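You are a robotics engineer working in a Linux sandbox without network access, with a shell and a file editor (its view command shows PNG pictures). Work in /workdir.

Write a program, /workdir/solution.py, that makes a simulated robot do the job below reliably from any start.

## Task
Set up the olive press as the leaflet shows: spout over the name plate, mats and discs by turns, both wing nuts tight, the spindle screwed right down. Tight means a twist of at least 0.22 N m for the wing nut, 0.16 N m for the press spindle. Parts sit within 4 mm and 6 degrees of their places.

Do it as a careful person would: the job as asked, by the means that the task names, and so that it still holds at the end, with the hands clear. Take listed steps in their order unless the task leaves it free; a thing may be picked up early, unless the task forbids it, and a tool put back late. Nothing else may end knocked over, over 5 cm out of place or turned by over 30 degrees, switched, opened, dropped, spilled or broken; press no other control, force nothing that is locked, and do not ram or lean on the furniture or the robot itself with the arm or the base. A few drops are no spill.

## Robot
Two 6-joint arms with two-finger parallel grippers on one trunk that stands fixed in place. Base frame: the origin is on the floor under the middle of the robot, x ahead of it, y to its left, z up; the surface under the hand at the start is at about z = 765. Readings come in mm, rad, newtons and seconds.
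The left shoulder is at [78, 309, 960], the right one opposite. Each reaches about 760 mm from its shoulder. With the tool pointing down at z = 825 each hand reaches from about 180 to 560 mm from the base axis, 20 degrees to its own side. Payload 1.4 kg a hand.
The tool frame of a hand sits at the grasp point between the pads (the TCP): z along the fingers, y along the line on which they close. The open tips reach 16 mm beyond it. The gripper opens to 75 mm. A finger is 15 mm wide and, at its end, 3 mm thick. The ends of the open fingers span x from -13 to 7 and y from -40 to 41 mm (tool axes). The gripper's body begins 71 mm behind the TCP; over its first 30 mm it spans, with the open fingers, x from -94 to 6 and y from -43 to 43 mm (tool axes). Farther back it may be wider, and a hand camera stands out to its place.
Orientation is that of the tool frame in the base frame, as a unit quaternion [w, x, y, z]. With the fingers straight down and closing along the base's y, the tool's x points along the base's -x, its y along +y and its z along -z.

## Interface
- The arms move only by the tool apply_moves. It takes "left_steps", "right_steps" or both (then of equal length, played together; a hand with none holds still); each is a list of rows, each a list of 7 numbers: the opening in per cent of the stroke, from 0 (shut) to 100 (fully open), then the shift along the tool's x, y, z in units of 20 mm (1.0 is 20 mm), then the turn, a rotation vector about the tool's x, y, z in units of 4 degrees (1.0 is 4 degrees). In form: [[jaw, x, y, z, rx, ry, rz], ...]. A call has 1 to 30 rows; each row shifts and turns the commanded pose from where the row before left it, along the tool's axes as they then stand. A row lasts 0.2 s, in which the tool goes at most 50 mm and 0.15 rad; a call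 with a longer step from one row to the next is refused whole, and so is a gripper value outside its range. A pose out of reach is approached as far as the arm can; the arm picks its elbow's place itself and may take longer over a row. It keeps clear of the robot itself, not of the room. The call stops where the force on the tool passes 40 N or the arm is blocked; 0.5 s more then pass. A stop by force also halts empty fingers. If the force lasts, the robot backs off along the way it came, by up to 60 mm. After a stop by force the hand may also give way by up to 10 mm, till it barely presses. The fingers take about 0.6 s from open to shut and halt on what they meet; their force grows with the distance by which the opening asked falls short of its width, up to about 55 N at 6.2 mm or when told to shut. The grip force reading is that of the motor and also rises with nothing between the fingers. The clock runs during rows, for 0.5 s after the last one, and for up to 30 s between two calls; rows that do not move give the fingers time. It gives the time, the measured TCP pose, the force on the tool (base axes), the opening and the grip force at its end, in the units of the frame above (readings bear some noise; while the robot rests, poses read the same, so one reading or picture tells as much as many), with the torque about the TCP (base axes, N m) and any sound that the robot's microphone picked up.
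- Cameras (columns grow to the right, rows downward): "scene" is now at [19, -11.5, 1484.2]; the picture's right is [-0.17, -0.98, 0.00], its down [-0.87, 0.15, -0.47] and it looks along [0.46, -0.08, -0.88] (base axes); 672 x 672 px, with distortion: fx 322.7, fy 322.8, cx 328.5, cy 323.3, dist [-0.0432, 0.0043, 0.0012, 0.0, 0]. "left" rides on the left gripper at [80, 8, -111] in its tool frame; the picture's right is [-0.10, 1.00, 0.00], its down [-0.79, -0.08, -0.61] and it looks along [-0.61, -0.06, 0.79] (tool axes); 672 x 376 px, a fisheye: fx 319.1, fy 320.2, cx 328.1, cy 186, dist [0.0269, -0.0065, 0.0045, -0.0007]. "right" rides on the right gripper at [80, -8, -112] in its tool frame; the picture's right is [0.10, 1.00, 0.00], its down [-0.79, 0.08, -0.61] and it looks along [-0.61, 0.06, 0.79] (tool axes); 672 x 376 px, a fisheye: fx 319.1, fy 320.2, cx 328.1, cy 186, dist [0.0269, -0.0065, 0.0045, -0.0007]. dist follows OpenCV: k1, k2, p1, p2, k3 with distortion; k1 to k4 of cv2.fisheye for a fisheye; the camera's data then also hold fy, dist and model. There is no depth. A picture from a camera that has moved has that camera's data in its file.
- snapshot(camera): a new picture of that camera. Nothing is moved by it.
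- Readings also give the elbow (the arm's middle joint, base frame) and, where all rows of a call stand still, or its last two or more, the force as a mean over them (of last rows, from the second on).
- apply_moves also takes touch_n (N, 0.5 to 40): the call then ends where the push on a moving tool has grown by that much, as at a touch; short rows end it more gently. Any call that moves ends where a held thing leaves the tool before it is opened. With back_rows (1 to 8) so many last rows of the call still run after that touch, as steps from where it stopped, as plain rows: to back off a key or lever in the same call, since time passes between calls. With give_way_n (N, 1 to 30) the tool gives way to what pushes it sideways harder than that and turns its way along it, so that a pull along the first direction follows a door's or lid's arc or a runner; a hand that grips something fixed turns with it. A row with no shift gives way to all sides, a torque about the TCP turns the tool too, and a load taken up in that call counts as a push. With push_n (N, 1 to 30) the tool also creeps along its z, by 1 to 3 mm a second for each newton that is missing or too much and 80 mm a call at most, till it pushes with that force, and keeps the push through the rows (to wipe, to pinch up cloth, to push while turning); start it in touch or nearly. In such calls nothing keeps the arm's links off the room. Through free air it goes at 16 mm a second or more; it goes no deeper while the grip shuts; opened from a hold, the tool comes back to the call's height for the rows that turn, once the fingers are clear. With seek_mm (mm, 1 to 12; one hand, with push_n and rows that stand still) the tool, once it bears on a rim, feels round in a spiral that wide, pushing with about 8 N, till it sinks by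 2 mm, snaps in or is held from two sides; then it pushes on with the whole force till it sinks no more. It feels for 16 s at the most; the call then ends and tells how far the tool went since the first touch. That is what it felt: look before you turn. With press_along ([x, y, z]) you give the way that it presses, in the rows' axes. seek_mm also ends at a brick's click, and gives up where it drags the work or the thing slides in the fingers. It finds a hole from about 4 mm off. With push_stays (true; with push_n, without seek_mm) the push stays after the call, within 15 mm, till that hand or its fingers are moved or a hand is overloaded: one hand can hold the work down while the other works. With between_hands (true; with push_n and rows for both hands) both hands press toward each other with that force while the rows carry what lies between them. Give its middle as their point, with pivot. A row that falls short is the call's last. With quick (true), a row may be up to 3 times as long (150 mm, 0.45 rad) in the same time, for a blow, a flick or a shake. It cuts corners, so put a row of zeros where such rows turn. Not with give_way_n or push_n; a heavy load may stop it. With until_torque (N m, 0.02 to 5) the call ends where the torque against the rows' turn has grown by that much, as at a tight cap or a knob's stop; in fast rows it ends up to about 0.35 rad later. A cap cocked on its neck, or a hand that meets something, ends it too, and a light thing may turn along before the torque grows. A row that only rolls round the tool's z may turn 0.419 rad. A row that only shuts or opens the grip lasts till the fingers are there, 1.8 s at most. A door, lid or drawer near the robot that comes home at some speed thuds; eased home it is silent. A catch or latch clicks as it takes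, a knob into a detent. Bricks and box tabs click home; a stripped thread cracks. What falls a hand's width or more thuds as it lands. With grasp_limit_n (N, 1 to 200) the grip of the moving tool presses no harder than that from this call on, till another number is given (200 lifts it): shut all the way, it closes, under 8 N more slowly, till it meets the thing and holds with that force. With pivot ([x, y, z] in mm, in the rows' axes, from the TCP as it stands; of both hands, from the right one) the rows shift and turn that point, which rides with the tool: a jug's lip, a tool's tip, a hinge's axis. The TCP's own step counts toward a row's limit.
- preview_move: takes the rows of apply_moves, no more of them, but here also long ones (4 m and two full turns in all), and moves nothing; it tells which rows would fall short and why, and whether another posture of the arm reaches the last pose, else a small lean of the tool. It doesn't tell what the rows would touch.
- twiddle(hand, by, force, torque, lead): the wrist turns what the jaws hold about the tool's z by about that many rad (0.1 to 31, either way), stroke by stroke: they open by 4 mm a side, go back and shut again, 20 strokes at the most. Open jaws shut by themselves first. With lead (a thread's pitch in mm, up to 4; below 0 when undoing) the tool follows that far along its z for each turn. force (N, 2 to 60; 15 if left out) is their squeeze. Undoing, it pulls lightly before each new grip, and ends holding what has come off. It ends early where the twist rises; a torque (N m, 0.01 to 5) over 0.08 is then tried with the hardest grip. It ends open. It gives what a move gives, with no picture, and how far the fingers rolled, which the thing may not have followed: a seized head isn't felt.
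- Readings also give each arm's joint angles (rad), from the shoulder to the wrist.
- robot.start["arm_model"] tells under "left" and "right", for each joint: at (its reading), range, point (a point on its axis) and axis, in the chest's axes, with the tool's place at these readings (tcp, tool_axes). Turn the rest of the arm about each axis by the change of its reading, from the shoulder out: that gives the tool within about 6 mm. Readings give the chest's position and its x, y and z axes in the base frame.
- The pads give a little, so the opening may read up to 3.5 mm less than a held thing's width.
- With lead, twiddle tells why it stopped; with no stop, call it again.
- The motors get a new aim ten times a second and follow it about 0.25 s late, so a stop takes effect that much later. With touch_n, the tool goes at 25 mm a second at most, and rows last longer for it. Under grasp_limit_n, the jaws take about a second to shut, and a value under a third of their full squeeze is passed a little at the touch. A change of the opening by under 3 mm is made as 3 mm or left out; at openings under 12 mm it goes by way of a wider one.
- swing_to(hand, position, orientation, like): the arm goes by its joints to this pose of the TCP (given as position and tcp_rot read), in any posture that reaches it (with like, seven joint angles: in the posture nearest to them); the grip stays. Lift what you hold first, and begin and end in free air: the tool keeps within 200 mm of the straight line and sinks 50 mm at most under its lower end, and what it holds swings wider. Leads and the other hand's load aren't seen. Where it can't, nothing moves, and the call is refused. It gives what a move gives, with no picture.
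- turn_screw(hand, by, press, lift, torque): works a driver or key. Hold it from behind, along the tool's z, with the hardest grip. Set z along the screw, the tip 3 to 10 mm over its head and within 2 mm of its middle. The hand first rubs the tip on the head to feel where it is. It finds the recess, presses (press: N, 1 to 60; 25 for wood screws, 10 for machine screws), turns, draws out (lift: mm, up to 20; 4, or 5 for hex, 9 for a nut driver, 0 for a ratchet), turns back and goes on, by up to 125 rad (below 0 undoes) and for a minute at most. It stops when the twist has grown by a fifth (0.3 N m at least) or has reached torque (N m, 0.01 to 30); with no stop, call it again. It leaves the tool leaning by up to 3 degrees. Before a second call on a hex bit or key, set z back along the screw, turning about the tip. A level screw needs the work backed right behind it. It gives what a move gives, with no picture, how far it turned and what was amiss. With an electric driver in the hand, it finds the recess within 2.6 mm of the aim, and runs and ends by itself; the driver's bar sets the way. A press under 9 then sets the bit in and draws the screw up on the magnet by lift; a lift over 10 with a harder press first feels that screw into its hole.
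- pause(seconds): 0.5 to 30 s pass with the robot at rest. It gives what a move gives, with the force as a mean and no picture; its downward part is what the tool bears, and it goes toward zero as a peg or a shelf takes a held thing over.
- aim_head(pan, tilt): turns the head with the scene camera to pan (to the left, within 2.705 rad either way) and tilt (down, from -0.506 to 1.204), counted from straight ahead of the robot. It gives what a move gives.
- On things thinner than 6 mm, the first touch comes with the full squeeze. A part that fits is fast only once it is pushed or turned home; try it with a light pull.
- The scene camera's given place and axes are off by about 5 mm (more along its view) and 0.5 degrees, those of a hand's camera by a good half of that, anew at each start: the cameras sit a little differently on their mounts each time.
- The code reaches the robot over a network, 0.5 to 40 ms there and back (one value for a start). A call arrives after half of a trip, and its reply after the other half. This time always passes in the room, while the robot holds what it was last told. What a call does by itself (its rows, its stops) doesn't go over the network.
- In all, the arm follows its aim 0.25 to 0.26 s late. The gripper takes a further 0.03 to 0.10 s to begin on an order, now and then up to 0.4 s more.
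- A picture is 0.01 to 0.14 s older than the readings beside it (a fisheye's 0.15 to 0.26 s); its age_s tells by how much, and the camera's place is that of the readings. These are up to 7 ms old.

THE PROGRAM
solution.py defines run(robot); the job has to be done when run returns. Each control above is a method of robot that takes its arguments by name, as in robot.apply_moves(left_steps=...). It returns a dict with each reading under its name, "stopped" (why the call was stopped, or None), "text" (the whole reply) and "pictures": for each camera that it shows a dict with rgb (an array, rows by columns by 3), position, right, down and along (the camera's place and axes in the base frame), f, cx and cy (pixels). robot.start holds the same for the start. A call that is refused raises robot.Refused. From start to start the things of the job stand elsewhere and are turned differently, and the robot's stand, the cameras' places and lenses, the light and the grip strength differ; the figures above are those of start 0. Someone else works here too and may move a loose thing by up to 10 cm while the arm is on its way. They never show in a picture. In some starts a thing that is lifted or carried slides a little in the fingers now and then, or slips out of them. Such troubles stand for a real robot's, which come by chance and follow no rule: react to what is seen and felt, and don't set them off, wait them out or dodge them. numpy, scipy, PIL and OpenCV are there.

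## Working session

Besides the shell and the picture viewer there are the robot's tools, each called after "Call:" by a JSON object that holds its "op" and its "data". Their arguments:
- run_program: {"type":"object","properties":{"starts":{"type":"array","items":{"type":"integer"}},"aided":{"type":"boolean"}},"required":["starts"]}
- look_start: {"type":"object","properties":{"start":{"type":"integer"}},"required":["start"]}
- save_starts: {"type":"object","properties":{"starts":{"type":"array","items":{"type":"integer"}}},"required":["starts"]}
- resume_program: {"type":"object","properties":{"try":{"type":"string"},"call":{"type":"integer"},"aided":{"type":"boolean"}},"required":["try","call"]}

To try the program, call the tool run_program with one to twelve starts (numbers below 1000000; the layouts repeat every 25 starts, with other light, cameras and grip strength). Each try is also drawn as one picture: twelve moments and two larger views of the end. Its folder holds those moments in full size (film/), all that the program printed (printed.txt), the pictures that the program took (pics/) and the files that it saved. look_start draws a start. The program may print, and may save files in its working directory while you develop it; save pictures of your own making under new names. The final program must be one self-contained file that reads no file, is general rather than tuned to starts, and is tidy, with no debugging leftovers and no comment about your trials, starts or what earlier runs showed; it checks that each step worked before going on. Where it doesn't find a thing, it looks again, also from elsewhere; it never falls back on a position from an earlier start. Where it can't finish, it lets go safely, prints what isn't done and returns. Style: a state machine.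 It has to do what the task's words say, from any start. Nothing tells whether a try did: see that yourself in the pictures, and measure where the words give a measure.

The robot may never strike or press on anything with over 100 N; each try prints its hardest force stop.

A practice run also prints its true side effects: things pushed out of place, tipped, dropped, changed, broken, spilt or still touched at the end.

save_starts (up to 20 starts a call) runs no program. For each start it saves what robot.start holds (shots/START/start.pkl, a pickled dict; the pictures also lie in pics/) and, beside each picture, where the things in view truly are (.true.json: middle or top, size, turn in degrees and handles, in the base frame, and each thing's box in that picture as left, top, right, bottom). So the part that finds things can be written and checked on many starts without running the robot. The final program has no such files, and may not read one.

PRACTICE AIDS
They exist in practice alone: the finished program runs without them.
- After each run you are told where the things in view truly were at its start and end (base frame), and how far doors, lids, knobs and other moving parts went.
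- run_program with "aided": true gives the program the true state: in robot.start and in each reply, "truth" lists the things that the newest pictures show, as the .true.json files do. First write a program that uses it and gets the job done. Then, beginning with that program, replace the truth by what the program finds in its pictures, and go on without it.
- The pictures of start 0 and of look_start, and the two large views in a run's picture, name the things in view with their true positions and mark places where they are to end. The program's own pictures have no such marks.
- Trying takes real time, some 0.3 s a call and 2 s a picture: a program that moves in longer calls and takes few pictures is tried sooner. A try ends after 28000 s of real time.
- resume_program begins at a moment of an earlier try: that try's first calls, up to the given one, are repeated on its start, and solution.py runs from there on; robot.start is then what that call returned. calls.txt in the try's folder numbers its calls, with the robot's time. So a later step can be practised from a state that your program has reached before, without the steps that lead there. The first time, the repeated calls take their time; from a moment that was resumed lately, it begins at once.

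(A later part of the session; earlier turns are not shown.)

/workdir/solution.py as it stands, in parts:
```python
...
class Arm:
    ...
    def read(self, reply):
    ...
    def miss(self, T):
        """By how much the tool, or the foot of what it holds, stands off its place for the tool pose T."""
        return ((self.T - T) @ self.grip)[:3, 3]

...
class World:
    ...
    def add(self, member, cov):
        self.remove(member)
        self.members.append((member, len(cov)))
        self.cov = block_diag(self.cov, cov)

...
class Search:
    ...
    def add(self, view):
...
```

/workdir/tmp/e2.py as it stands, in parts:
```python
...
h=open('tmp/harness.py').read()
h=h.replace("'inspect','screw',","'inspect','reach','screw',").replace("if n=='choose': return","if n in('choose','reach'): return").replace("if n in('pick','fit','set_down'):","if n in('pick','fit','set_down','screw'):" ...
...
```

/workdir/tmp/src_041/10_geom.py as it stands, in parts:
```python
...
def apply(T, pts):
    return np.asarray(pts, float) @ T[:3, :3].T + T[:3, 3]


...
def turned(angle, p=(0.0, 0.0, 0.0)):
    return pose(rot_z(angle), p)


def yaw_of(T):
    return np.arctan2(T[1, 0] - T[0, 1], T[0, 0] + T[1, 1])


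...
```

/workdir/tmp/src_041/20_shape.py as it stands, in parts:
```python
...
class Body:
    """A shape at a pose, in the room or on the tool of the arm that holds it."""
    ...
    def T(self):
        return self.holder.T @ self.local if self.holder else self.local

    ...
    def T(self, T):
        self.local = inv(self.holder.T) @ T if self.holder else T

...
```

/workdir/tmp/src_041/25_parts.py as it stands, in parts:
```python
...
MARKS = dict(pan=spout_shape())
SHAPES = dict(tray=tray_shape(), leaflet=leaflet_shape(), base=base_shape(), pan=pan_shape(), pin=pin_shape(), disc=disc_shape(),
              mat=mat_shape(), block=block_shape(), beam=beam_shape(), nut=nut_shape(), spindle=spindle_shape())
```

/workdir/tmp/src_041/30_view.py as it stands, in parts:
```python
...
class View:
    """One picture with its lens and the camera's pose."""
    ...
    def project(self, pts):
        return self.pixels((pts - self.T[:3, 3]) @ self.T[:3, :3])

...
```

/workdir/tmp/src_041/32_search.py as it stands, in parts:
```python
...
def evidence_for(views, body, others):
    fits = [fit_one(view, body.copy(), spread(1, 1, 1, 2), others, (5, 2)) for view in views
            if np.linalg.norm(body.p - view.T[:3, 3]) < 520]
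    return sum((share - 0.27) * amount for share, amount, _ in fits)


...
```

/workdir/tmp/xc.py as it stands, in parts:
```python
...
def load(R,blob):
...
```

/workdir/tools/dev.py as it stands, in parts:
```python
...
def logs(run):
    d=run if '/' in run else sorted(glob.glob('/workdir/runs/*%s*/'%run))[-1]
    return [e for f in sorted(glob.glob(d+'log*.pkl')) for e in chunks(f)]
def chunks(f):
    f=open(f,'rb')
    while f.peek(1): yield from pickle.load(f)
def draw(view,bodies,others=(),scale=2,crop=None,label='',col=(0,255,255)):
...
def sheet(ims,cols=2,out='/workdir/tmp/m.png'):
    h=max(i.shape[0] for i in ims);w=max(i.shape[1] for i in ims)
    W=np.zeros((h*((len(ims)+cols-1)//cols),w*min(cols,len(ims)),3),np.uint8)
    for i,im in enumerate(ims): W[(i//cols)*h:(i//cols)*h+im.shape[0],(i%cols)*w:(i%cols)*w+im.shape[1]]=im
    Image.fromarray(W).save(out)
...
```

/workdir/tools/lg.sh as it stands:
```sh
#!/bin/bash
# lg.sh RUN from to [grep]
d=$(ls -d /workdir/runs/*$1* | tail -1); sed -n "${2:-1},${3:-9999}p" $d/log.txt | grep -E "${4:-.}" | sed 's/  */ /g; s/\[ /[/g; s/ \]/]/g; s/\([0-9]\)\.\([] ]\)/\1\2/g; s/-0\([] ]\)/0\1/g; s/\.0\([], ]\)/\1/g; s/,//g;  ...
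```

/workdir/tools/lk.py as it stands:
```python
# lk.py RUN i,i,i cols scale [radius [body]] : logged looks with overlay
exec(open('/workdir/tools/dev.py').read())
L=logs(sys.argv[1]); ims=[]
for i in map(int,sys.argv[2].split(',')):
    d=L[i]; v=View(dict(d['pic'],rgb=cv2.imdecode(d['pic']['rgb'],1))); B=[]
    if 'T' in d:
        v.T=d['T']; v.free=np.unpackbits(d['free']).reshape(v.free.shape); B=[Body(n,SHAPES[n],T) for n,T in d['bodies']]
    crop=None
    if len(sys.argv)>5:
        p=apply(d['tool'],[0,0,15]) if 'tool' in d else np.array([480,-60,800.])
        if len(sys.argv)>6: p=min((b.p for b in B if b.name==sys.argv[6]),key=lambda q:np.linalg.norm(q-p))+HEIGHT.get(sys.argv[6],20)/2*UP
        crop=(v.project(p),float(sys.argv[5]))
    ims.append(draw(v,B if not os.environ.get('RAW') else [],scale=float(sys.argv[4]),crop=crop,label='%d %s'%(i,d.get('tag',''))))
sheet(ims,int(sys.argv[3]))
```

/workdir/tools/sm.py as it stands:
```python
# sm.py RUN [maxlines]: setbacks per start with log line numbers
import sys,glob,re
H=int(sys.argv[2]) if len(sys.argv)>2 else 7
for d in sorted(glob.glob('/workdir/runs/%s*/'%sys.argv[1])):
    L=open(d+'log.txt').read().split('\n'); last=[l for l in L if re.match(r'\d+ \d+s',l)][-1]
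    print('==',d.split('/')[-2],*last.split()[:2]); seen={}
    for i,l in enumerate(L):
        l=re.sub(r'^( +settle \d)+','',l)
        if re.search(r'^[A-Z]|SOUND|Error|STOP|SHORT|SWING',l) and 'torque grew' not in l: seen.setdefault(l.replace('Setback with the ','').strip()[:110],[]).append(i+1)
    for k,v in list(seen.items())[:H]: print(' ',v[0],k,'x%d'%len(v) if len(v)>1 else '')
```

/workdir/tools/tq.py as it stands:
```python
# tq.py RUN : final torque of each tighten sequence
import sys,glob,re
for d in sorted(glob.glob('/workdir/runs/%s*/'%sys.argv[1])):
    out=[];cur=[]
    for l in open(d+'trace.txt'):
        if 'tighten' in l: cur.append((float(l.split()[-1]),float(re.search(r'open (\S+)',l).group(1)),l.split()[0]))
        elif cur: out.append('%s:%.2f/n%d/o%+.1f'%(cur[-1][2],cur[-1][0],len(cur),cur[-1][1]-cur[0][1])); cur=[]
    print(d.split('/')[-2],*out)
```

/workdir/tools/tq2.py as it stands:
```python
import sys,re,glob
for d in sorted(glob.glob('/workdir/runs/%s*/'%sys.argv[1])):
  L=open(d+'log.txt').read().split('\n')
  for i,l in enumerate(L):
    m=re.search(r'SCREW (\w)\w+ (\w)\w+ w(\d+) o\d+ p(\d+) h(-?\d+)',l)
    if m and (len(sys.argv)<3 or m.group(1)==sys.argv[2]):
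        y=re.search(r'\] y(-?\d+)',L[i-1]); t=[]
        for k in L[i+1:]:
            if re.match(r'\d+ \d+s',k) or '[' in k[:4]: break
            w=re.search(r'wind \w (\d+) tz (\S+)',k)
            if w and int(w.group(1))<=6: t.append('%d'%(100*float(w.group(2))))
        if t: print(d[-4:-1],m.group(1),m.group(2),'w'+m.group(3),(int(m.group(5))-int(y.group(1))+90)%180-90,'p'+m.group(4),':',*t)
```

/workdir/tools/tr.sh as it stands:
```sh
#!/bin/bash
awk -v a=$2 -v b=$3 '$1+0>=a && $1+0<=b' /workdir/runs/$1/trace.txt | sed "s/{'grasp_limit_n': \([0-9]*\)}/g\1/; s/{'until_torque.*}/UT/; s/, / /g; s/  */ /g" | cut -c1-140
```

```bash
cd /workdir; python tools/sm.py 041 | cut -c1-700; python tools/tq.py 041; grep -l Traceback runs/041*/log.txt; grep -h SOUND runs/041*/log.txt | cut -c1-120 | head
```

```text
== 041_start150 1271 6296s
  35 pan: a pose is out of the left arm's reach. 
  500 The press is set up. 
== 041_start151 1215 6172s
  464 The press is set up. 
== 041_start152 1259 6523s
  88 STOP 200 stopped in row 9 (left hand): the held thing left the tool; the commanded pose is now the measured on 
  89 disc: stopped in row 9 (left hand): the held thing left the tool; the commanded pose is now the measured one. 
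  97 disc: it lies otherwise than it seemed. 
  375 STOP 938 stopped in row 23 (right hand): the held thing left the tool; the commanded pose is now the measured  
  500 The press is set up. 
== 041_start153 1277 6470s
  485 The press is set up. 
== 041_start155 1289 6236s
  252 SWING 659 [-0.1 -1.   6. ] None 
  261 nut: it is not where it was. 
  449 SWING 1177 [0.7 0.1 6.6] None 
  491 The press is set up. 
== 041_start157 1189 6254s
  459 The press is set up. 
== 041_start158 1180 6004s
  339 STOP 887 stopped in row 22 (right hand): the held thing left the tool; the commanded pose is now the measured  
  452 The press is set up. 
== 041_start161 1317 6525s
  235 nut: the fingers shut to 32 mm, not 20. 
  271 nut: the fingers shut to 18 mm, not 41. 
  276 nut: the fingers shut to 19 mm, not 41. 
  514 The press is set up. 
== 041_start162 1255 6068s
  27 STOP 38 stopped in row 6 (left hand): the held thing left the tool; the commanded pose is now the measured one 
  28 pan: stopped in row 6 (left hand): the held thing left the tool; the commanded pose is now the measured one. 
  37 STOP 53 stopped in row 8 (right hand): the held thing left the tool; the commanded pose is now the measured on 
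  38 pan: stopped in row 8 (right hand): the held thing left the tool; the commanded pose is now the measured one. 
  141 SHORT 317 ut of reach, approached as far as the arm can: row 22 (row 22: the arm would meet the robot's body;  
  142 beam: the left arm fell short. 
  498 The press is set up. 
== 041_start166 1483 6790s
  187 SWING 457 [-0.4 -1.  -7.3] None 
  444 spindle: something is in the fingers' way. 
  553 The press is set up. 
041_start150 704:0.54/n47/o+0.1 987:0.48/n7/o+0.1 1269:0.58/n9/o+0.0
041_start151 652:0.56/n15/o+0.2 944:0.50/n17/o+0.4 1213:0.49/n9/o+0.0
041_start152 682:0.73/n43/o+0.2 990:0.60/n39/o+0.2 1257:0.50/n13/o+0.0
041_start153 660:0.49/n17/o+0.2 976:0.50/n15/o+0.5 1275:0.43/n21/o-0.2
041_start155 655:0.33/n11/o+0.4 676:0.51/n7/o+0.2 1004:0.54/n15/o+0.2 1287:0.48/n11/o+0.1
041_start157 656:0.51/n41/o+0.3 918:0.52/n19/o+0.6 1187:0.52/n13/o+0.0
041_start158 659:0.50/n15/o+0.4 918:0.50/n17/o+0.4 1178:0.55/n11/o+0.0
041_start161 684:0.38/n39/o+0.0 760:0.49/n29/o+0.0 1048:0.52/n11/o+0.3 1315:0.46/n13/o+0.0
041_start162 667:0.51/n17/o+0.2 959:0.48/n9/o+0.2 1253:0.43/n11/o+0.2
041_start166 820:0.49/n15/o+0.2 1154:0.51/n13/o+0.2 1481:0.47/n9/o+0.0
```

```bash
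cd /workdir && cat > tools/cov.py <<'EOF'
# cov.py RUN... : source lines never run (by text)
import sys,glob,pickle,types
hit=set()
for r in sys.argv[1:]:
    for d in glob.glob('/workdir/runs/%s*/'%r):
        try: H=pickle.load(open(d+'cover.pkl','rb'))
        except Exception: continue
        L=open(d+'solution.py').read().split('\n'); hit|={(q.split('.<')[0],L[n-1].strip(),L[n-2].strip()) for q,n in H}
s=''.join(open(f).read() for f in sorted(glob.glob('/workdir/src/*.py'))); L=s.split('\n'); miss={}
def walk(c):
    for k in c.co_consts:
        if isinstance(k,types.CodeType): walk(k)
    q=c.co_qualname.split('.<')[0]
    if c.co_flags&1:
        for _,_,n in c.co_lines():
            if n and n!=c.co_firstlineno and (q,L[n-1].strip(),L[n-2].strip()) not in hit: miss.setdefault(q,set()).add(n)
walk(compile(s,'s','exec')); ran={h[0] for h in hit}
print('never called:',[q for q in miss if q not in ran])
for q,ns in miss.items():
    if q in ran:
        for n in sorted(ns): print(q,':',L[n-1].strip()[:110])
EOF
python tools/cov.py 041
```

```text
never called: ['level', 'Shape.rod', 'Shape.circle', 'Shape.box_edges', 'Shape.ball', 'Shape.box', 'Shape.tube', 'tray_shape', 'leaflet_shape', 'base_shape', 'spout_shape', 'pan_shape', 'pin_shape', 'disc_shape', 'mat_shape', 'block_shape', 'beam_shape', 'nut_shape', 'spindle_shape', 'lying', 'round_grips', 'pin_grips', 'block_grips', 'beam_grips', 'nut_grips', 'fallen_nut_grips', 'handle_grips', 'shaft_grips', 'bulk']
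find_furniture : return None
route : raise Setback("no free way for the " + arm.hand + " arm")
plan_move : for drop in (0, 6, 15, 35):
plan_move : plans = [plan for relay in relays(drop) for plan in [cheapest_chain([start, relay], 1)] if plan[1]]
plan_move : if plans:
plan_move : return min(plans, key=lambda plan: plan[0])
plan_move : return np.inf, []
plan_stroke : raise Setback("no hold to turn the %s by" % berth.body.name)
let_go : arm.follow([arm.goal] * 4)
Job.look : self.astray = True
Job.look : raise Setback("the base or a tray is not where it was")
Job.watch : raise Setback("it has slipped out of the fingers")
Job.survey : raise Setback("the base and the trays are not in view")
Job.survey : if not body.holder:
Job.survey : world.remove(body)
Job.survey : body.T = self.base.T @ inv(before.T) @ body.T
Job.survey : world.add(body, spread(2, 0.5, 1, 2))
Job.choose : return self.survey
Job.choose : return self.finish
Job.choose : self.seek()
Job.choose : return self.locate
Job.choose : self.lose(self.part)
Job.choose : raise Setback("no grip takes it to its seat")
Job.locate : raise Setback("it is nowhere to be seen")
Job.locate : self.astray = True
Job.locate : raise Setback("no place is left to look from")
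Job.carry : raise Setback("it cannot be put anywhere as it is held")
Job.set_down : self.lose(self.part)
Job.fit : raise Setback("it does not go onto the " + step.onto)
Job.inspect : self.lose(body)
Job.inspect : raise Setback("it is not on its seat")
Job.inspect : raise Setback("it sits %.1f mm and %.1f degrees off" % (shift, turn))
Job.reach : world.loosen(body, spread(1, 2, 1, 5))
Job.reach : self.call_helper(arm.other)
Job.reach : if not self.look(arm.other, 88).confirms(body):
Job.reach : self.strokes = 0
Job.reach : self.lose(body)
Job.reach : raise Setback("it does not show on its thread")
Job.reach : raise Setback("it does not come tight")
Job.screw : raise Setback("it is tight %.0f mm before it is down" % self.unscrewed)
Job.recover : self.lose(self.part)
Job.finish : self.carry()
Job.finish : self.set_down()
Job.finish : self.lose(arm.held)
run : Job(robot).run()
```

```bash
cd /workdir && W=125 tools/lg.sh 041_start161 205 300 | grep -v "wind . [0-4] " ; python tools/tq2.py 041 n | cut -c1-130
```

```text
 [84]r nut 0.61/66 d0.5/0.7 [509.4 11 919.8] y-39 t0.2 LOW leaflet 0.20/53
526 2593s SCREW nut right w41 o57 p55 h50
 closed 40.2 miss [0.2 -2 0.9]
 wind r 81 tz 0.14 open 40.5
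 [85]r nut 0.66/49 d0.2/0.3 [509.3 11.5 919.3] y60 t0.1 
537 2639s SCREW nut right w19 o35 p45 h83
 closed 18.9 miss [-0.9 2.7 -0.3]
 wind r 100 tz 0.07 open 18.6
 [86]r nut 0.58/66 d0.3/0.8 [509.3 11.2 919.1] y-39 t0.3 LOW leaflet 0.17/51
550 2682s SCREW nut right w41 o57 p55 h50
 closed 40.2 miss [1 -2.5 -1]
 wind r 81 tz 0.10 open 40.5
 [87]r nut 0.64/49 d0.2/0.2 [509.4 11.5 918.7] y60 t0.1 
561 2728s SCREW nut right w19 o35 p45 h83
 closed 18.9 miss [0.3 0.4 0.8]
 wind r 100 tz 0.10 open 18.6
 [88]r nut 0.57/66 d0.5/0.3 [509.4 11.1 918.4] y-40 t0.3 LOW leaflet 0.15/53
573 2780s SCREW nut right w41 o57 p55 h50
 closed 40.2 miss [-0.9 0 0.6]
 wind r 80 tz 0.09 open 40.2
 [89]r nut 0.63/50 d0.2/0.4 [509.4 11.5 917.9] y61 t0.2 
584 2828s SCREW nut right w19 o35 p45 h83
 closed 18.9 miss [0.9 -0.2 0]
 wind r 101 tz 0.07 open 18.9
 [90]r nut 0.57/66 d0.2/2.1 [509.3 11.3 917.6] y-38 t0.2 LOW leaflet 0.18/53
597 2887s SCREW nut right w41 o57 p55 h51
 closed 40.2 miss [-0.1 0.1 1.1]
 wind r 82 tz 0.06 open 40.2
 [91]r nut 0.61/49 d0.4/1.5 [509.4 11.6 917] y59 t0.2 
608 2927s SCREW nut right w19 o35 p45 h83
Setback with the nut: the fingers shut to 32 mm not 20.
613 2938s RECOVER nut 
 [92]r nut 0.63/57 d0.0/0.3 [509.2 11.5 917] y59 t0.3 
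618 2943s SCREW nut right w19 o35 p45 h81
 closed 18.9 miss [-0.2 1.5 1.3]
 wind r 99 tz 0.08 open 18.9
 [93]r nut 0.54/66 d0.3/1.4 [509.2 11.4 916.9] y-38 t0 LOW leaflet 0.17/51
628 2997s SCREW nut right w41 o57 p55 h51
 closed 40.2 miss [-0.8 1.3 1.4]
 wind r 82 tz 0.08 open 40.2
 [94]r nut 0.63/55 d0.2/0.3 [509.3 11.3 916.5] y60 t0.2 
639 3040s SCREW nut right w19 o35 p45 h82
 closed 18.9 miss [-0.5 0.2 -0.7]
 STOP 645 stopped in row 9 (right hand): the torque grew by the amount asked; the commanded pose is now the measured one
 [95]r nut 0.34/66 d0.2/25.5 [509.4 11.6 916.1] y-63 t0.2 LOW leaflet 0.20/54
 [96]l nut 0.33/63 d0.3/5.6 [509.3 11.7 916.2] y-58 t0 LOW leaflet 0.18/66
696 3313s SCREW nut left w41 o57 p50 h27
Setback with the nut: the fingers shut to 18 mm not 41.
700 3325s RECOVER nut 
 [97]l nut 0.35/58 d0.5/15.4 [509.7 11.8 916.1] y-73 t0.2 
 [98]l nut 0.36/63 d0.1/9.5 [509.5 11.6 916.1] y-64 t0.2 LOW leaflet 0.22/99
709 3341s SCREW nut left w41 o57 p50 h17
Setback with the nut: the fingers shut to 19 mm not 41.
712 3351s RECOVER nut 
 [99]l nut 0.33/64 d0.2/21.7 [509.2 11.8 916.2] y-42 t0.2 LOW leaflet 0.16/65
 [100]l nut 0.44/56 d0.4/23.2 [509.6 11.9 916.1] y-19 t0.2 
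 [101]l nut 0.64/54 d0.2/28 [509.3 11.8 916.3] y9 t0.3 
 [102]l nut 0.64/55 d0.3/0.4 [509 11.7 916.4] y9 t0.1 LOW leaflet 0.20/61
726 3368s SCREW nut left w19 o35 p50 h32
 closed 18.9 miss [0.7 0.3 -0.8]
 STOP 731 stopped in row 2 (left hand): the torque grew by the amount asked; the commanded pose is now the measured one
762 3573s PICK nut right w19 o27 p25 h16
 [103]r nut 0.58/54 d1.2/1.9 [375.5 -448.2 763.6] y-6 t0.9 
150 n r w19 23 p45 : 23 38 35 36 41 42 72 45 70 39 61 40 34 34 23 19 11 1 14 28 48 50 61
150 n r w19 24 p35 : 38 40 56
151 n r w19 -22 p50 : 19 23 30 49 45 49 68
151 n r w19 -23 p40 : 20 32 38 42 42 67 64 59
152 n r w19 23 p45 : 39 51 32 35 43 53 50 45 42 33 36 27 34 22 17 11 6 -6 3 55 43
152 n r w19 -24 p50 : 2 7 5 10 2 2 7 5 5 20 11 27 34 33 33 40 46 54 98
153 n l w19 -21 p50 : 16 28 26 40 39 51 53 42
153 n r w19 -22 p30 : 24 28 30 41 55 51 64
155 n l w19 24 p45 : 18 18 52 59 30
155 n r w19 -28 p55 : 52 36 46
155 n r w19 -27 p55 : 18 25 49 42 44 57 62
157 n r w19 23 p45 : 20 49 38 70 72 41 36 36 31 28 20 24 13 4 -4 -2 37 39 48 52
157 n r w19 -25 p25 : 22 49 48 43 46 60 69 56 55
158 n l w19 -26 p50 : 23 20 28 34 38 40 56
158 n r w19 -22 p30 : 11 27 22 51 38 42 46 75
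161 n r w19 22 p45 : 23 30 45 41 34 37 39 28 27 23 34 14 5 2 -3 10 32 41 54
161 n l w19 23 p50 : 40 39 28 24 23 23 32 18 7 -1 -5 12 40 52
161 n r w19 22 p35 : 23 31 40 40 51
162 n l w19 -26 p50 : 23 53 30 39 45 47 56 61
162 n r w19 23 p35 : 24 47 41 65
166 n r w19 -24 p55 : 17 24 55 43 56 50 64
166 n r w19 -23 p50 : 41 25 30 44 48 53
```

```bash
cd /workdir && tools/tr.sh 041_start161 608 616; grep -n "def confirms" -A10 src/30_view.py; grep -n "^CONFIRMED" src/*.py; W=130 tools/lg.sh 041_start150 22 42;  W=130 tools/lg.sh 041_start162 22 52; W=130 tools/lg.sh 041_start162 134 150
```

```text
609 r line<settle rows16 pos[506.3 -7.9 949.5] open 34.2 grip 0 F[-0.4 0.5 -0.3] tz 0.03
610 r line<close_on rows14 pos[507.3 4.7 934.1] open 34.2 grip 0 F[2.3 0.5 0.5] tz 0.04
611 r line<settle rows13 pos[508.6 4.8 938.3] open 34.2 grip 0 F[0.8 -0.6 0.5] tz 0.01
612 r line<settle rows13 pos[506.7 5.7 931.8] open 34.2 grip 0 F[-0.5 -0.9 -0.3] tz 0.00
613 r set_jaws<close_on<screw rows1 g22 pos[506.9 5.6 932.2] open 31.5 grip 19 F[-4.3 -2.8 1.1] tz 0.18
614 r set_jaws<recover rows1 pos[507.1 5.2 932.7] open 41.7 grip 0 F[-0.7 -0.5 -0.5] tz 0.00
615 r set_jaws<reach rows1 pos[507.6 4.4 932.8] open 34.5 grip 0 F[0.5 0.3 1.5] tz 0.01
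616 r swing [-0.9 1. 0.3] open 34.5 
71:    def confirms(self, body):
72-        return self.seen.get(body, (0, 0))[0] > CONFIRMED
73-
74-    def refutes(self, body, least):
75-        share, amount = self.seen.get(body, (0, 0))
76-        return share < 0.22 and amount > least
77-
78-    def tints(self, body, others=()):
79-        """The logarithms of red over green and green over blue at points of the body."""
80-        uv = self.project(body.core[self.unhidden(body.core, others)])
81-        return -np.diff(np.log(sample(self.rgb, uv[self.shows(uv)]) + 12), axis=1)
src/30_view.py:6:CONFIRMED = 0.33
 [7]r base 0.69/135 tray 0.79/164 tray 0.75/150 
29 560s LOCATE pan 
 [8]l base 0.61/156 tray 0.00/0 tray 0.81/173 
34 572s LOCATE pan 
 found disc [538.8 137.9 786] y0 t6.4
34 577s PICK pan left w58 o66 p35 h56
 [9]l pan 0.73/256 d0.4/0.6 [350.8 247.4 773.7] y72 t0.2 LOW leaflet 0.19/37
 closed 54.7 miss [0.2 -0.5 1.1]
 [10]l pan 0.63/224 d3.4/4.7 [352.8 250.9 796.4] y76 t0.6 LOW leaflet 0.12/31
43 601s CARRY pan 
45 615s FIT pan left w56 o64 p35 h-18
 [11]l pan 0.67/222 d0.9/98.9 [510.1 -63.5 817] y-99 t0.3 
 [12]r pan 0.69/55 d0.2/0 [510.2 -63.6 816.8] y-99 t0.3 
Setback with the pan: a pose is out of the left arm's reach.
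49 629s RECOVER pan 
49 629s CARRY pan 
53 644s SET_DOWN pan left w56 o64 p35 h21
 [13]l pan 0.71/224 d1.6/102.5 [332.7 -51.5 792.3] y43 t0.4 LOW leaflet 0.07/43
 [14]l pan 0.76/265 d0.9/0.4 [330.1 -55.5 765.2] y-60 t0.1 LOW leaflet 0.03/37
60 676s PICK pan right w58 o74 p15 h-45
 [15]r pan 0.87/278 d0.5/0.4 [330.6 -55.4 765.1] y-59 t0.1 
 [6]l pan 0.64/226 d3.2/9 [341 254.6 798.5] y81 t0.8 LOW leaflet 0.17/28
27 546s CARRY pan 
29 562s FIT pan left w56 o64 p31 h-24
 [7]l pan 0.71/225 d2.0/0.4 [506 -62.9 816.1] y0 t0.6 
 [8]r pan 0.62/96 d1.2/0.1 [505.9 -64.1 816.1] y0 t0.5 
 STOP 38 stopped in row 6 (left hand): the held thing left the tool; the commanded pose is now the measured one
Setback with the pan: stopped in row 6 (left hand): the held thing left the tool; the commanded pose is now the measured one.
38 594s RECOVER pan 
39 595s LOCATE pan 
 [9]r base 0.61/319 tray 0.80/59 tray 0.59/149 
45 609s LOCATE pan 
 found pan [506.3 -62.3 797.9] y-8 t1.6
45 611s PICK pan right w58 o66 p18 h-8
 [10]r pan 0.80/261 d1.8/4 [508 -62.4 797.3] y-4 t0.6 
 closed 59.4 miss [0.7 -0.7 -0.9]
 STOP 53 stopped in row 8 (right hand): the held thing left the tool; the commanded pose is now the measured one
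Setback with the pan: stopped in row 8 (right hand): the held thing left the tool; the commanded pose is now the measured one.
53 630s RECOVER pan 
54 631s LOCATE pan 
 [11]r base 0.62/239 tray 0.79/125 tray 0.66/126 
58 639s LOCATE pan 
 found pan [506.2 -61.3 798.2] y-8 t1.5
58 644s PICK pan right w58 o66 p24 h70
 [12]r pan 0.82/282 d2.6/3.8 [508.4 -61.1 797] y-5 t0.3 
 closed 54.8 miss [-1.7 -1.3 0.8]
 [13]r pan 0.74/204 d1.3/6.2 [506.6 -61.8 817.3] y2 t0.6 
67 665s CARRY pan 
69 669s FIT pan right w56 o72 p24 h70
 [14]r pan 0.74/206 d0.3/0.1 [506.9 -62.3 812] y0 t0.5 
 [15]l pan 0.60/87 d0.7/0.1 [506.9 -63.1 812.2] y0 t0.5 
 settle 4 lower True mouth [0 0 5.6] from [0.2 -0.1 2] to [1.1 -0.4 -0.3]
 [56]r block 0.73/98 d1.3/0.7 [507 -63.8 887.5] y50 t0.7 
 [57]l block 0.72/31 d0.0/0 [507.1 -63.7 887.5] y50 t0.7 pin 0.72/12 [-0.7 -0.7]
 settle 3 lower True mouth [-0.7 -0.7 12.7] from [0.1 -0.2 4.5] to [-0.2 0.8 -0.2]
310 1478s INSPECT block 
 [58]l block 0.55/64 d0.5/0.6 [507.8 -60.8 860] y50 t0.5 
 [59]r block 0.67/127 d1.5/0.2 [508.9 -61.7 859.6] y50 t0.3 
312 1482s PICK beam left w32 o40 p56 h-66
 SHORT 317 ut of reach approached as far as the arm can: row 22 (row 22: the arm would meet the robot's body; short by 3 mm and 0.
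Setback with the beam: the left arm fell short.
317 1493s RECOVER beam 
317 1493s PICK beam left w32 o40 p56 h-66
 [60]l beam 0.54/114 d1.7/0.8 [263.6 -371.9 772.7] y-178 t29.1 
 closed 31.2 miss [-1.4 -0.1 1.5]
 [61]l beam 0.63/121 d2.3/0.7 [265.1 -372.4 794.7] y-178 t29.1 
328 1512s CARRY beam 
330 1522s FIT beam left w33 o49 p50 h-90
 [62]l beam 0.66/121 d1.3/0.3 [508.4 -61.7 939.1] y180 t0.3 LOW leaflet 0.14/67
```

```bash
cd /workdir && tools/tr.sh 041_start162 48 55; python tools/lk.py 041_start150 11,12 2 1.0
```

```text
48 r travel<go<pick rows9 pos[506.7 -61.2 864.4] open 66.0 grip 0 F[-3.1 -1.4 -0.3] tz -0.03
50 r line<settle rows16 pos[508.9 -64.1 839.8] open 66.0 grip 0 F[-1.6 -1.3 -0.8] tz 0.01
51 r line<close_on rows14 pos[510.2 -63.6 821.3] open 66.0 grip 0 F[1.5 1.2 0.4] tz -0.01
52 r set_jaws<close_on<pick rows1 g40 pos[510.4 -63.9 821.0] open 59.4 grip 40 F[-0.5 -0.6 -0.3] tz -0.01
53 r line<pick rows13 pos[512.7 -60.0 850.0] open 12.0 grip 0 F[-6.1 -3.6 -0.3] tz 0.00
54 r set_jaws<recover rows1 pos[512.8 -60.6 850.5] open 65.6 grip 0 F[0.7 -1.2 0.0] tz 0.00
55 r swing [0. 0. 0.] open 65.6 
```

View /workdir/tmp/m.png

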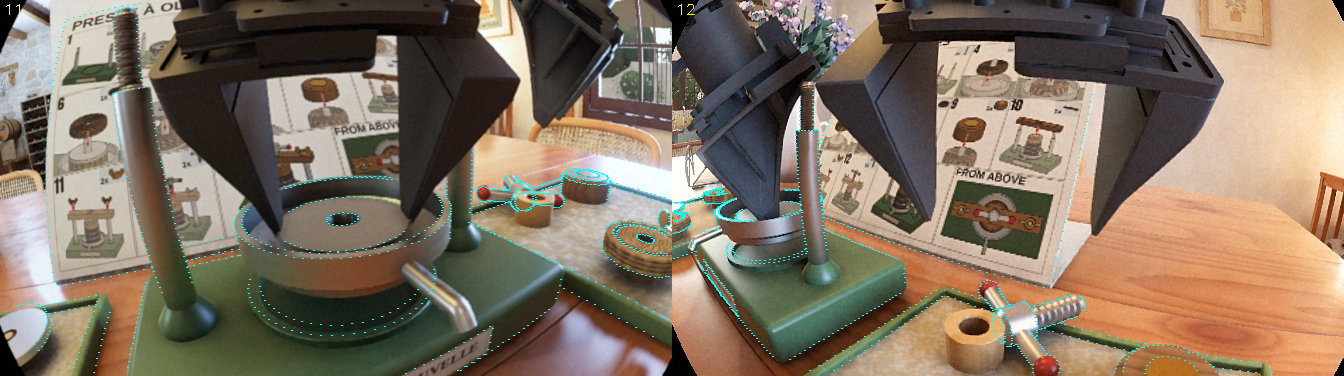

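```bash
cd /workdir && sed -n 8,40p tools/dev.py | cut -c1-200; cat tools/lk.py | cut -c1-220; grep -n "def spout_shape" -A28 src/25_parts.py
```

```text
def chunks(f):
    f=open(f,'rb')
    while f.peek(1): yield from pickle.load(f)
def draw(view,bodies,others=(),scale=2,crop=None,label='',col=(0,255,255)):
    im=cv2.resize(view.rgb.astype(np.uint8),None,fx=scale,fy=scale,interpolation=cv2.INTER_CUBIC)
    if bodies:
        o=Outline(view,bodies,others)
        for uv in o.uv:
            p=np.round((uv+.5)*scale-.5).astype(int); cv2.circle(im,tuple(map(int,p)),1 if scale>=3 else 0,col,-1)
            if scale<3: cv2.circle(im,(int(p[0])+1,int(p[1])),0,col,-1)
    if crop is not None:
        c,r=crop; c=(np.array(c)*scale).astype(int); r=int(r*scale)
        im=cv2.getRectSubPix(im,(2*r,2*r),(float(c[0]),float(c[1])))
    if view.fisheye: im=im[::-1,::-1].copy()
    cv2.putText(im,label,(3,14),0,.5,(255,255,0),1)
    return im
def sheet(ims,cols=2,out='/workdir/tmp/m.png'):
    h=max(i.shape[0] for i in ims);w=max(i.shape[1] for i in ims)
    W=np.zeros((h*((len(ims)+cols-1)//cols),w*min(cols,len(ims)),3),np.uint8)
    for i,im in enumerate(ims): W[(i//cols)*h:(i//cols)*h+im.shape[0],(i%cols)*w:(i%cols)*w+im.shape[1]]=im
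    Image.fromarray(W).save(out)
if os.path.exists('/workdir/tmp/m.png'): os.remove('/workdir/tmp/m.png')
def plot(series,w=400,h=220,label='',ylim=None):
    im=np.full((h,w,3),255,np.uint8); X=np.concatenate([s[0] for s in series]); Y=np.concatenate([s[1] for s in series]); x0,x1=X.min(),X.max(); y0,y1=ylim or (Y.min(),Y.max())
    f=lambda x,y:np.c_[(np.array(x)-x0)/(x1-x0+1e-9)*(w-10)+5,h-5-(np.array(y)-y0)/(y1-y0+1e-9)*(h-25)].astype(np.int32)
    cv2.polylines(im,[f([x0,x1],[0,0])],False,(200,200,200))
    for s,c in zip(series,[(200,0,0),(0,140,0),(0,0,220),(0,0,0),(200,0,200),(0,170,170)]*9): cv2.polylines(im,[f(*s)],False,c,1,cv2.LINE_AA)
    cv2.putText(im,'%s x %.3g..%.3g y %.4g..%.4g'%(label,x0,x1,y0,y1),(3,12),0,.4,(0,0,0)); return im
U6=np.array([1,1,1,57.3,57.3,57.3])
NAMES={'press part tray':'tray','olive press base':'base','oil pan':'pan','centre pin':'pin','steel disc':'disc','filled olive mat':'mat','pressing block':'block','cross beam':'beam','wing nut':'nut',
HEIGHT = dict(pan=20.5, pin=72, mat=12.0, disc=5.0, block=26.0, beam=20.0, nut=22.0, spindle=61.0)
# lk.py RUN i,i,i cols scale [radius [body]] : logged looks with overlay
exec(open('/workdir/tools/dev.py').read())
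L=logs(sys.argv[1]); ims=[]
for i in map(int,sys.argv[2].split(',')):
    d=L[i]; v=View(dict(d['pic'],rgb=cv2.imdecode(d['pic']['rgb'],1))); B=[]
    if 'T' in d:
        v.T=d['T']; v.free=np.unpackbits(d['free']).reshape(v.free.shape); B=[Body(n,SHAPES[n],T) for n,T in d['bodies']]
    crop=None
    if len(sys.argv)>5:
        p=apply(d['tool'],[0,0,15]) if 'tool' in d else np.array([480,-60,800.])
        if len(sys.argv)>6: p=min((b.p for b in B if b.name==sys.argv[6]),key=lambda q:np.linalg.norm(q-p))+HEIGHT.get(sys.argv[6],20)/2*UP
        crop=(v.project(p),float(sys.argv[5]))
    ims.append(draw(v,B if not os.environ.get('RAW') else [],scale=float(sys.argv[4]),crop=crop,label='%d %s'%(i,d.get('tag',''))))
sheet(ims,int(sys.argv[3]))
77:def spout_shape():
78-    s = Shape()
79-    s.rod((-49, 0, 11.5), (-74, 0, 8.8), 3.1, rim=2.0)
80-    return s
81-
82-
83-def pan_shape():
84-    s = spout_shape()
85-    s.circle(47.15, 20.4, (1, 1))
86-    s.circle(43.55, 20.4, (-1, 1))
87-    s.circle(30.1, 13.75, (1, 1))
88-    s.circle(7.0, 13.75, (-1, 1))
89-    s.rod((0, 0, 6), (0, 0, 20), 47.1)
90-    s.tube(47, 4, 20.3, bore=43.7)
91-    s.tube(30, 0, 13.6, bore=7.2)
92-    s.tube(44, 0, 5)
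93-    s.box((-76, -2, 8.5), (-47, 2, 12))
94-    return s
95-
96-
97-def pin_shape():
98-    s = Shape(2.0)
99-    s.rod((0, 0, 3), (0, 0, PIN_LENGTH - 3), 5.85)
100-    s.circle(4.15, PIN_LENGTH + 0.2, (1, 1), rim=2.5)
101-    s.circle(4.15, -0.2, (1, -1), rim=2.5)
102-    s.tube(5.8, 3, PIN_LENGTH - 3)
103-    s.tube(4.1, 0, PIN_LENGTH)
104-    return s
105-
```

```bash
cd /workdir && cat > tmp/sp.py <<'EOF'
exec(open('/workdir/tools/dev.py').read())
def vw(d):
    v=View(dict(d['pic'],rgb=cv2.imdecode(d['pic']['rgb'],1))); v.T=d['T']; v.free=np.unpackbits(d['free']).reshape(v.free.shape); return v,[Body(n,SHAPES[n],T) for n,T in d['bodies']]
if __name__=='__main__':
    L=logs('041_start150'); v,B=vw(L[11]); pan=[b for b in B if b.name=='pan'][0]; pan.T=pan.T@turned(-yaw_of(pan.T)); ims=[]
    E={a:evidence_for([v],Body('pan',MARKS['pan'],pan.T@turned(np.radians(a))),B) for a in range(-180,181,4)}
    print({a:round(float(e),1) for a,e in E.items() if e>2 or abs(a)<14})
    for a in (0,-100):
        m=Body('pan',MARKS['pan'],pan.T@turned(np.radians(a))); ims.append(draw(v,[m],B,4,(v.project(apply(m.T,(-60,0,10))),50)))
    sheet(ims)
EOF
python tmp/sp.py; sed -n 84,195p src/30_view.py
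```

```text
{-108: 10.5, -104: 11.5, -100: 12.8, -96: 10.7, -12: -6.1, -8: -6.7, -4: -2.6, 0: -1.9, 4: 8.2, 8: 3.7, 12: -2.0}
def sample(image, uv, how=cv2.INTER_LINEAR):
    flat = np.asarray(uv, np.float32).reshape(-1, 2)
    padded = np.zeros((len(flat) // 1024 + 1, 1024, 2), np.float32)
    padded.reshape(-1, 2)[:len(flat)] = flat
    values = cv2.remap(image, padded, None, how, borderMode=cv2.BORDER_CONSTANT)
    return values.reshape(-1, *image.shape[2:])[:len(flat)].reshape(*np.shape(uv)[:-1], *image.shape[2:])


class Outline:
    """The edge points of some bodies that a view should show."""

    def __init__(self, view, bodies, others=(), whole=False):
        eye = view.T[:3, 3]
        rows = []
        for i, body in enumerate(bodies):
            r = body.shape.seen_from(apply(inv(body.T), eye))
            R = body.T[:3, :3].T
            rows.append(np.c_[r[:, :3] @ R + body.p, r[:, 3:6] @ R, r[:, 6:9] @ R, r[:, 9:], np.full(len(r), i)])
        rows = np.vstack(rows)
        rows = rows[whole | view.shows(view.project(rows[:, :3]))]
        rows = rows[view.unhidden(rows[:, :3], [*bodies, *others])]
        self.points, self.hint = rows[:, :3], rows[:, 9:12]
        self.owner = rows[:, -1].astype(int)
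        self.faintness = np.array([[body.shape.faintness] for body in bodies])[self.owner]
        self.uv = view.project(self.points)
        run = (view.project(self.points + 0.1 * rows[:, 3:6]) - self.uv) * 10
        self.run = unit(run)
        self.normal = self.run[:, ::-1] * [1, -1]
        outward = np.sum((view.project(self.points + 0.3 * rows[:, 6:9]) - self.uv) * self.normal, 1)
        self.normal[outward < 0] *= -1
        self.weight = rows[:, 12] * np.minimum(np.linalg.norm(run, axis=1) / 5.0, 1.0)
        self.slope = np.stack([np.sum((view.project(self.points + 0.05 * e) - self.uv) * self.normal, 1) * 20
                               for e in np.eye(3)], 1)

    def motion(self, centre):
        """How each point moves across its edge, in pixels, for a shift and a turn about the centre."""
        return np.c_[self.slope, np.cross(self.points - centre, self.slope)]

    def steps(self, view, reach):
        """The strength of the colour step across each edge point, at each pixel out to reach."""
        across = np.arange(-reach - 1, reach + 2)[None, :, None, None] * self.normal[:, None, None]
        uv = self.uv[:, None, None] + across + np.array([-2.0, -0.7, 0.7, 2.0])[:, None] * self.run[:, None, None]
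        colour = sample(view.colour, uv).mean(2)
        step = (colour[:, 2:] - colour[:, :-2]) * (170.0 / (colour[:, 1:-1, :1] + 50.0))
        unsure = 1 - np.linalg.norm(self.hint, axis=1, keepdims=True)
        strength = np.maximum(1.3 * np.sum(step * unit(self.hint)[:, None], 2), unsure * np.linalg.norm(step, axis=2))
        free = view.shows(uv[:, :, 1])
        return strength * self.faintness, free[:, 2:] & free[:, :-2]

    def search(self, view, reach, keep=4):
        """Offsets and credibility of the best few picture edges near each point."""
        s, free = self.steps(view, reach + 1)
        mid, before, after = s[:, 1:-1], s[:, :-2], s[:, 2:]
        peak = np.where((mid > before) & (mid >= after) & free[:, :-2] & free[:, 2:], mid, 0.0)
        offset = np.arange(-reach, reach + 1) + np.clip(0.5 * (after - before) / (2 * mid - before - after + 1e-6), -1, 1)
        best = np.argsort(-peak, 1)[:, :keep]
        peak = np.take_along_axis(peak, best, 1)
        credit = peak ** 2 / (peak ** 2 + 14.0 ** 2) * np.sqrt(peak / (peak[:, :1] + 1e-6))
        return np.take_along_axis(offset, best, 1), credit


def snap(view, o, centre, cov):
    """Of many shifts and turns about a centre, drawn from a covariance, the one that best lays an outline on the picture."""
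    root = np.linalg.cholesky(cov)
    J = o.motion(centre) @ root
    reach = int(min(3.5 * np.linalg.norm(J, axis=1).max(), 40)) + 3
    s, free = o.steps(view, reach)
    ridges = free * (s >= np.roll(s, 1, 1)) * (s >= np.roll(s, -1, 1)) * s ** 2 / (s ** 2 + 24.0 ** 2)
    random, best = np.random.default_rng(0), np.zeros((40, 6))
    for scale, blur in ((1.2, 2.0), (0.4, 1.5), (0.15, 1.2), (0.06, 0.9)):
        credit = np.minimum(cv2.GaussianBlur(ridges, (9, 1), blur) * blur * 2.5, 1) * o.weight[:, None]
        draws = np.vstack([best, np.tile(best, (100, 1)) + scale * random.normal(size=(4000, 6))])
        cells = np.clip(np.float32(draws) @ np.float32(J.T) + (reach + 0.5), 0, 2 * reach).astype(np.int32)
        cells += np.arange(len(J), dtype=np.int32) * (2 * reach + 1)
        best = draws[np.argsort(0.2 * np.sum(draws ** 2, 1) - np.float32(credit).take(cells).sum(1))[:40]]
    return root @ best[0]


def fit(view, bodies, cov, others=(), reaches=(10, 4, 2), means=None):
    """Moves the camera and the bodies, within their joint covariance, onto the picture's edges.

    Gives each body's share of edge found, the weight of its edge in view, and the new covariance.
    """
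    movers = [view, *bodies]
    means = means or [m.T for m in movers]
    prior = np.linalg.inv(cov)
    for reach in reaches:
        o = Outline(view, bodies, others)
        offsets, credit = o.search(view, reach)
        J = np.zeros((len(o.uv), len(cov)))
        J[:, :6] = -o.motion(view.T[:3, 3])
        for i, body in enumerate(bodies):
            J[o.owner == i, 6 * i + 6:6 * i + 12] = o.motion(body.p)[o.owner == i]
        gone = np.concatenate([difference(m.T, T) for m, T in zip(movers, means)])
        x = np.zeros(len(cov))
        for width in np.geomspace(max(reach / 2.0, 0.9), max(reach / 6.0, 0.7), 8):
            miss = offsets - (J @ x)[:, None]
            match = credit * np.exp(-0.5 * (miss / width) ** 2)
            match *= (o.weight / (match.sum(1) + 0.25) / (1.5 * width) ** 2)[:, None]
            H = (J.T * match.sum(1)) @ J + prior
            x = np.linalg.solve(H, J.T @ np.sum(match * offsets, 1) - prior @ gone)
        for i, m in enumerate(movers):
            m.T = nudged(m.T, x[6 * i:6 * i + 6])
    found = np.max(credit * np.exp(-0.5 * (offsets - (J @ x)[:, None]) ** 2), 1, initial=0.0)
    amount = np.bincount(o.owner, o.weight, len(bodies))
    return np.bincount(o.owner, o.weight * found, len(bodies)) / (amount + 1.0), amount, np.linalg.inv(H)


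def fit_one(view, body, cov, others=(), reaches=(10, 4, 2)):
    """Fits one body with the camera held still."""
    share, amount, cov = fit(view, [body], block_diag(FIXED, cov), others, reaches)
    return share[0], amount[0], cov[6:, 6:]
```

View /workdir/tmp/m.png

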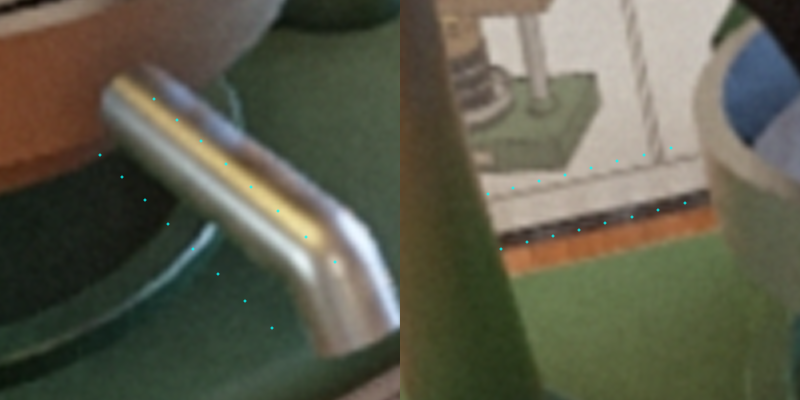

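```bash
cd /workdir && grep -E "\]. (pan|spindle|nut) [0-9./]+ d[0-9.]+/([3-9][0-9]|1[0-9][0-9])\." runs/0{33,34,35,41}*/log.txt | sed 's/runs.//; s/.log.txt//; s/  */ /g' | cut -c1-100 | grep pan; cat > tmp/sp2.py <<'EOF'
exec(open('/workdir/tmp/sp.py').read().split("if __name__")[0])
out={}
for d in sorted(glob.glob('runs/03[45]*/')+glob.glob('runs/041*/')):
    L=list(chunks(d+'log000.pkl'))[:24]; T=open(d+'log.txt').read().split('\n'); st=''; row=[]
    import re
    for l in T:
        m=re.match(r'\d+ \d+s (\w+) (\w+)',l)
        if m: st=m.group(1)[0]
        if m and m.group(2)=='pin': break
        m=re.match(r'\s+\[(\d+)\](.) pan',l)
        if m:
            v,B=vw(L[int(m.group(1))]); pan=[b for b in B if b.name=='pan'][0]
            E=np.array([evidence_for([v],Body('pan',MARKS['pan'],pan.T@turned(np.radians(a))),B) for a in range(-180,181,4)]); A=np.abs(np.arange(-180,181,4))
            row.append('%s%s %.0f/%.0f'%(st,m.group(2),E[A<=8].max(),E[A>20].max()))
    print(d[-4:-1],' '.join(row),flush=True)
EOF
time python tmp/sp2.py
```

```text
034_start141: [6]l pan 0.69/221 d0.5/85.2 [371.5 245.9 797.4] y-9 t0.2 TRUE [357.0, 249.0] z797.0 y-
041_start150: [11]l pan 0.67/222 d0.9/98.9 [510.1 -63.5 817. ] y-99 t0.3 
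041_start150: [13]l pan 0.71/224 d1.6/102.5 [332.7 -51.5 792.3] y43 t0.4 LOW leaflet 0.07/43
108 Pl 8/2 Pl 12/0 Pl 9/1 Pl 11/0 Sl 13/3 Sl 6/-0 Pr 5/-1 Pr 13/2 Fr 15/2 Fl 15/2 Il 11/1 Ir 8/1
109 Pl 8/2 Pl 11/1 Fl 15/1 Fr 6/6 Ir 7/6 Il 16/1
115 Pl 6/2 Pl 9/1 Fl 13/2 Fr 7/5 Ir 8/5 Il 13/2
118 Pl 9/2 Pl 14/0 Sl 12/3 Sl 12/6 Sl 11/1 Pr 6/-1 Pr 4/0 Fr 17/2 Fl 13/2 Il 13/1 Ir 14/1
123 Pl 6/4 Pl 4/6 Fl 14/10 Fr 15/1 Ir 10/1 Il 15/1
128 Pl 8/1 Pl 13/0 Fl 11/4 Fr 8/9 Ir 9/8 Il 12/1
141 Pl -1/17 Pl 12/4 Sl 8/6 Sl 9/1 Pr -1/3 Pr 10/2 Pr 10/2 Fr 14/2 Fl 5/3 Il 7/7 Ir 16/1
142 Pl 7/1 Pl 8/0 Fl 10/4 Fr 9/3 Ir 9/5 Il 9/1
125 Pl 7/2 Pl 4/4 Fl 15/11 Fr 12/2 Ir 7/3 Il 10/2
129 Pl 6/1 Pl 7/0 Fl 13/1 Fr 6/4 Ir 10/4 Il 14/2
131 Pl 7/2 Pl 3/5 Fl 15/7 Fr 11/5 Ir 8/3 Il 13/3
135 Pl 4/2 Pl 9/1 Fl 10/2 Fr 9/2 Ir 9/7 Il 12/2 Pr 7/1 Pr 16/11 Fr 16/4 Fl 13/5 Il 10/3 Ir 2/0 Pr 17/1 Pr 12/1 Fr 14/1 Fl 8/4 Il 5/6 Ir 16/2
137 Pl 6/1 Pl 5/5 Fl 14/10 Fr 4/1 Ir 8/1 Il 15/1
138 Pl 2/2 Pl 9/4 Fl 14/9 Fr 9/2 Ir 7/1 Il 3/1
144 Pl 2/1 Pl 7/4 Fl 9/11 Fr 12/10 Ir 13/4 Il 7/2
145 Pl 3/2 Pl 3/6 Fl 11/7 Fr 8/5 Ir 12/3 Il 10/4
146 Pl 3/-0 Pl 4/6 Fl 12/9 Fr 10/5 Ir 9/2 Il 6/1
149 Pl 10/1 Pl 10/0 Fl 10/3 Fr 14/5 Ir 15/1 Il 13/1
150 Pl 2/3 Pl 5/6 Fl 13/12 Fr 0/10 Sl 6/6 Sl 6/0 Pr 8/-1 Pr 5/0 Fr 18/2 Fl 11/2 Il 9/3 Ir 19/1
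151 Pl 2/6 Pl 10/6 Fl 16/11 Fr 12/11 Ir 12/3 Il 16/5
152 Pl 4/6 Pl 5/5 Fl 14/4 Fr 10/7 Ir 13/3 Il 15/3
153 Pl 9/1 Pl 8/1 Fl 11/3 Fr 8/8 Ir 8/8 Il 13/1
155 Pl 11/4 Pl 7/5 Fl 12/8 Fr 13/8 Ir 13/2 Il 17/1
157 Pr 0/2 Pr 3/5 Fr 16/8 Fl 12/5 Il 9/2 Ir 1/4
158 Pl 4/1 Pl 7/0 Fl 11/4 Fr 9/9 Ir 10/7 Il 14/1
161 Pl 9/2 Pl 4/8 Fl 17/9 Fr 12/13 Ir 13/2 Il 17/2
162 Pl 3/2 Pl 7/5 Fl 17/9 Fr 11/8 Pr 1/2 Pr 16/1 Pr 9/1 Fr 9/1 Fl 6/4 Il 7/6 Ir 15/1
166 Pl 3/1 Pl 12/2 Fl 12/7 Fr 6/3 Ir 11/3 Il 1/2
real	1m8.574s
user	1m8.060s
sys	0m0.620s
```

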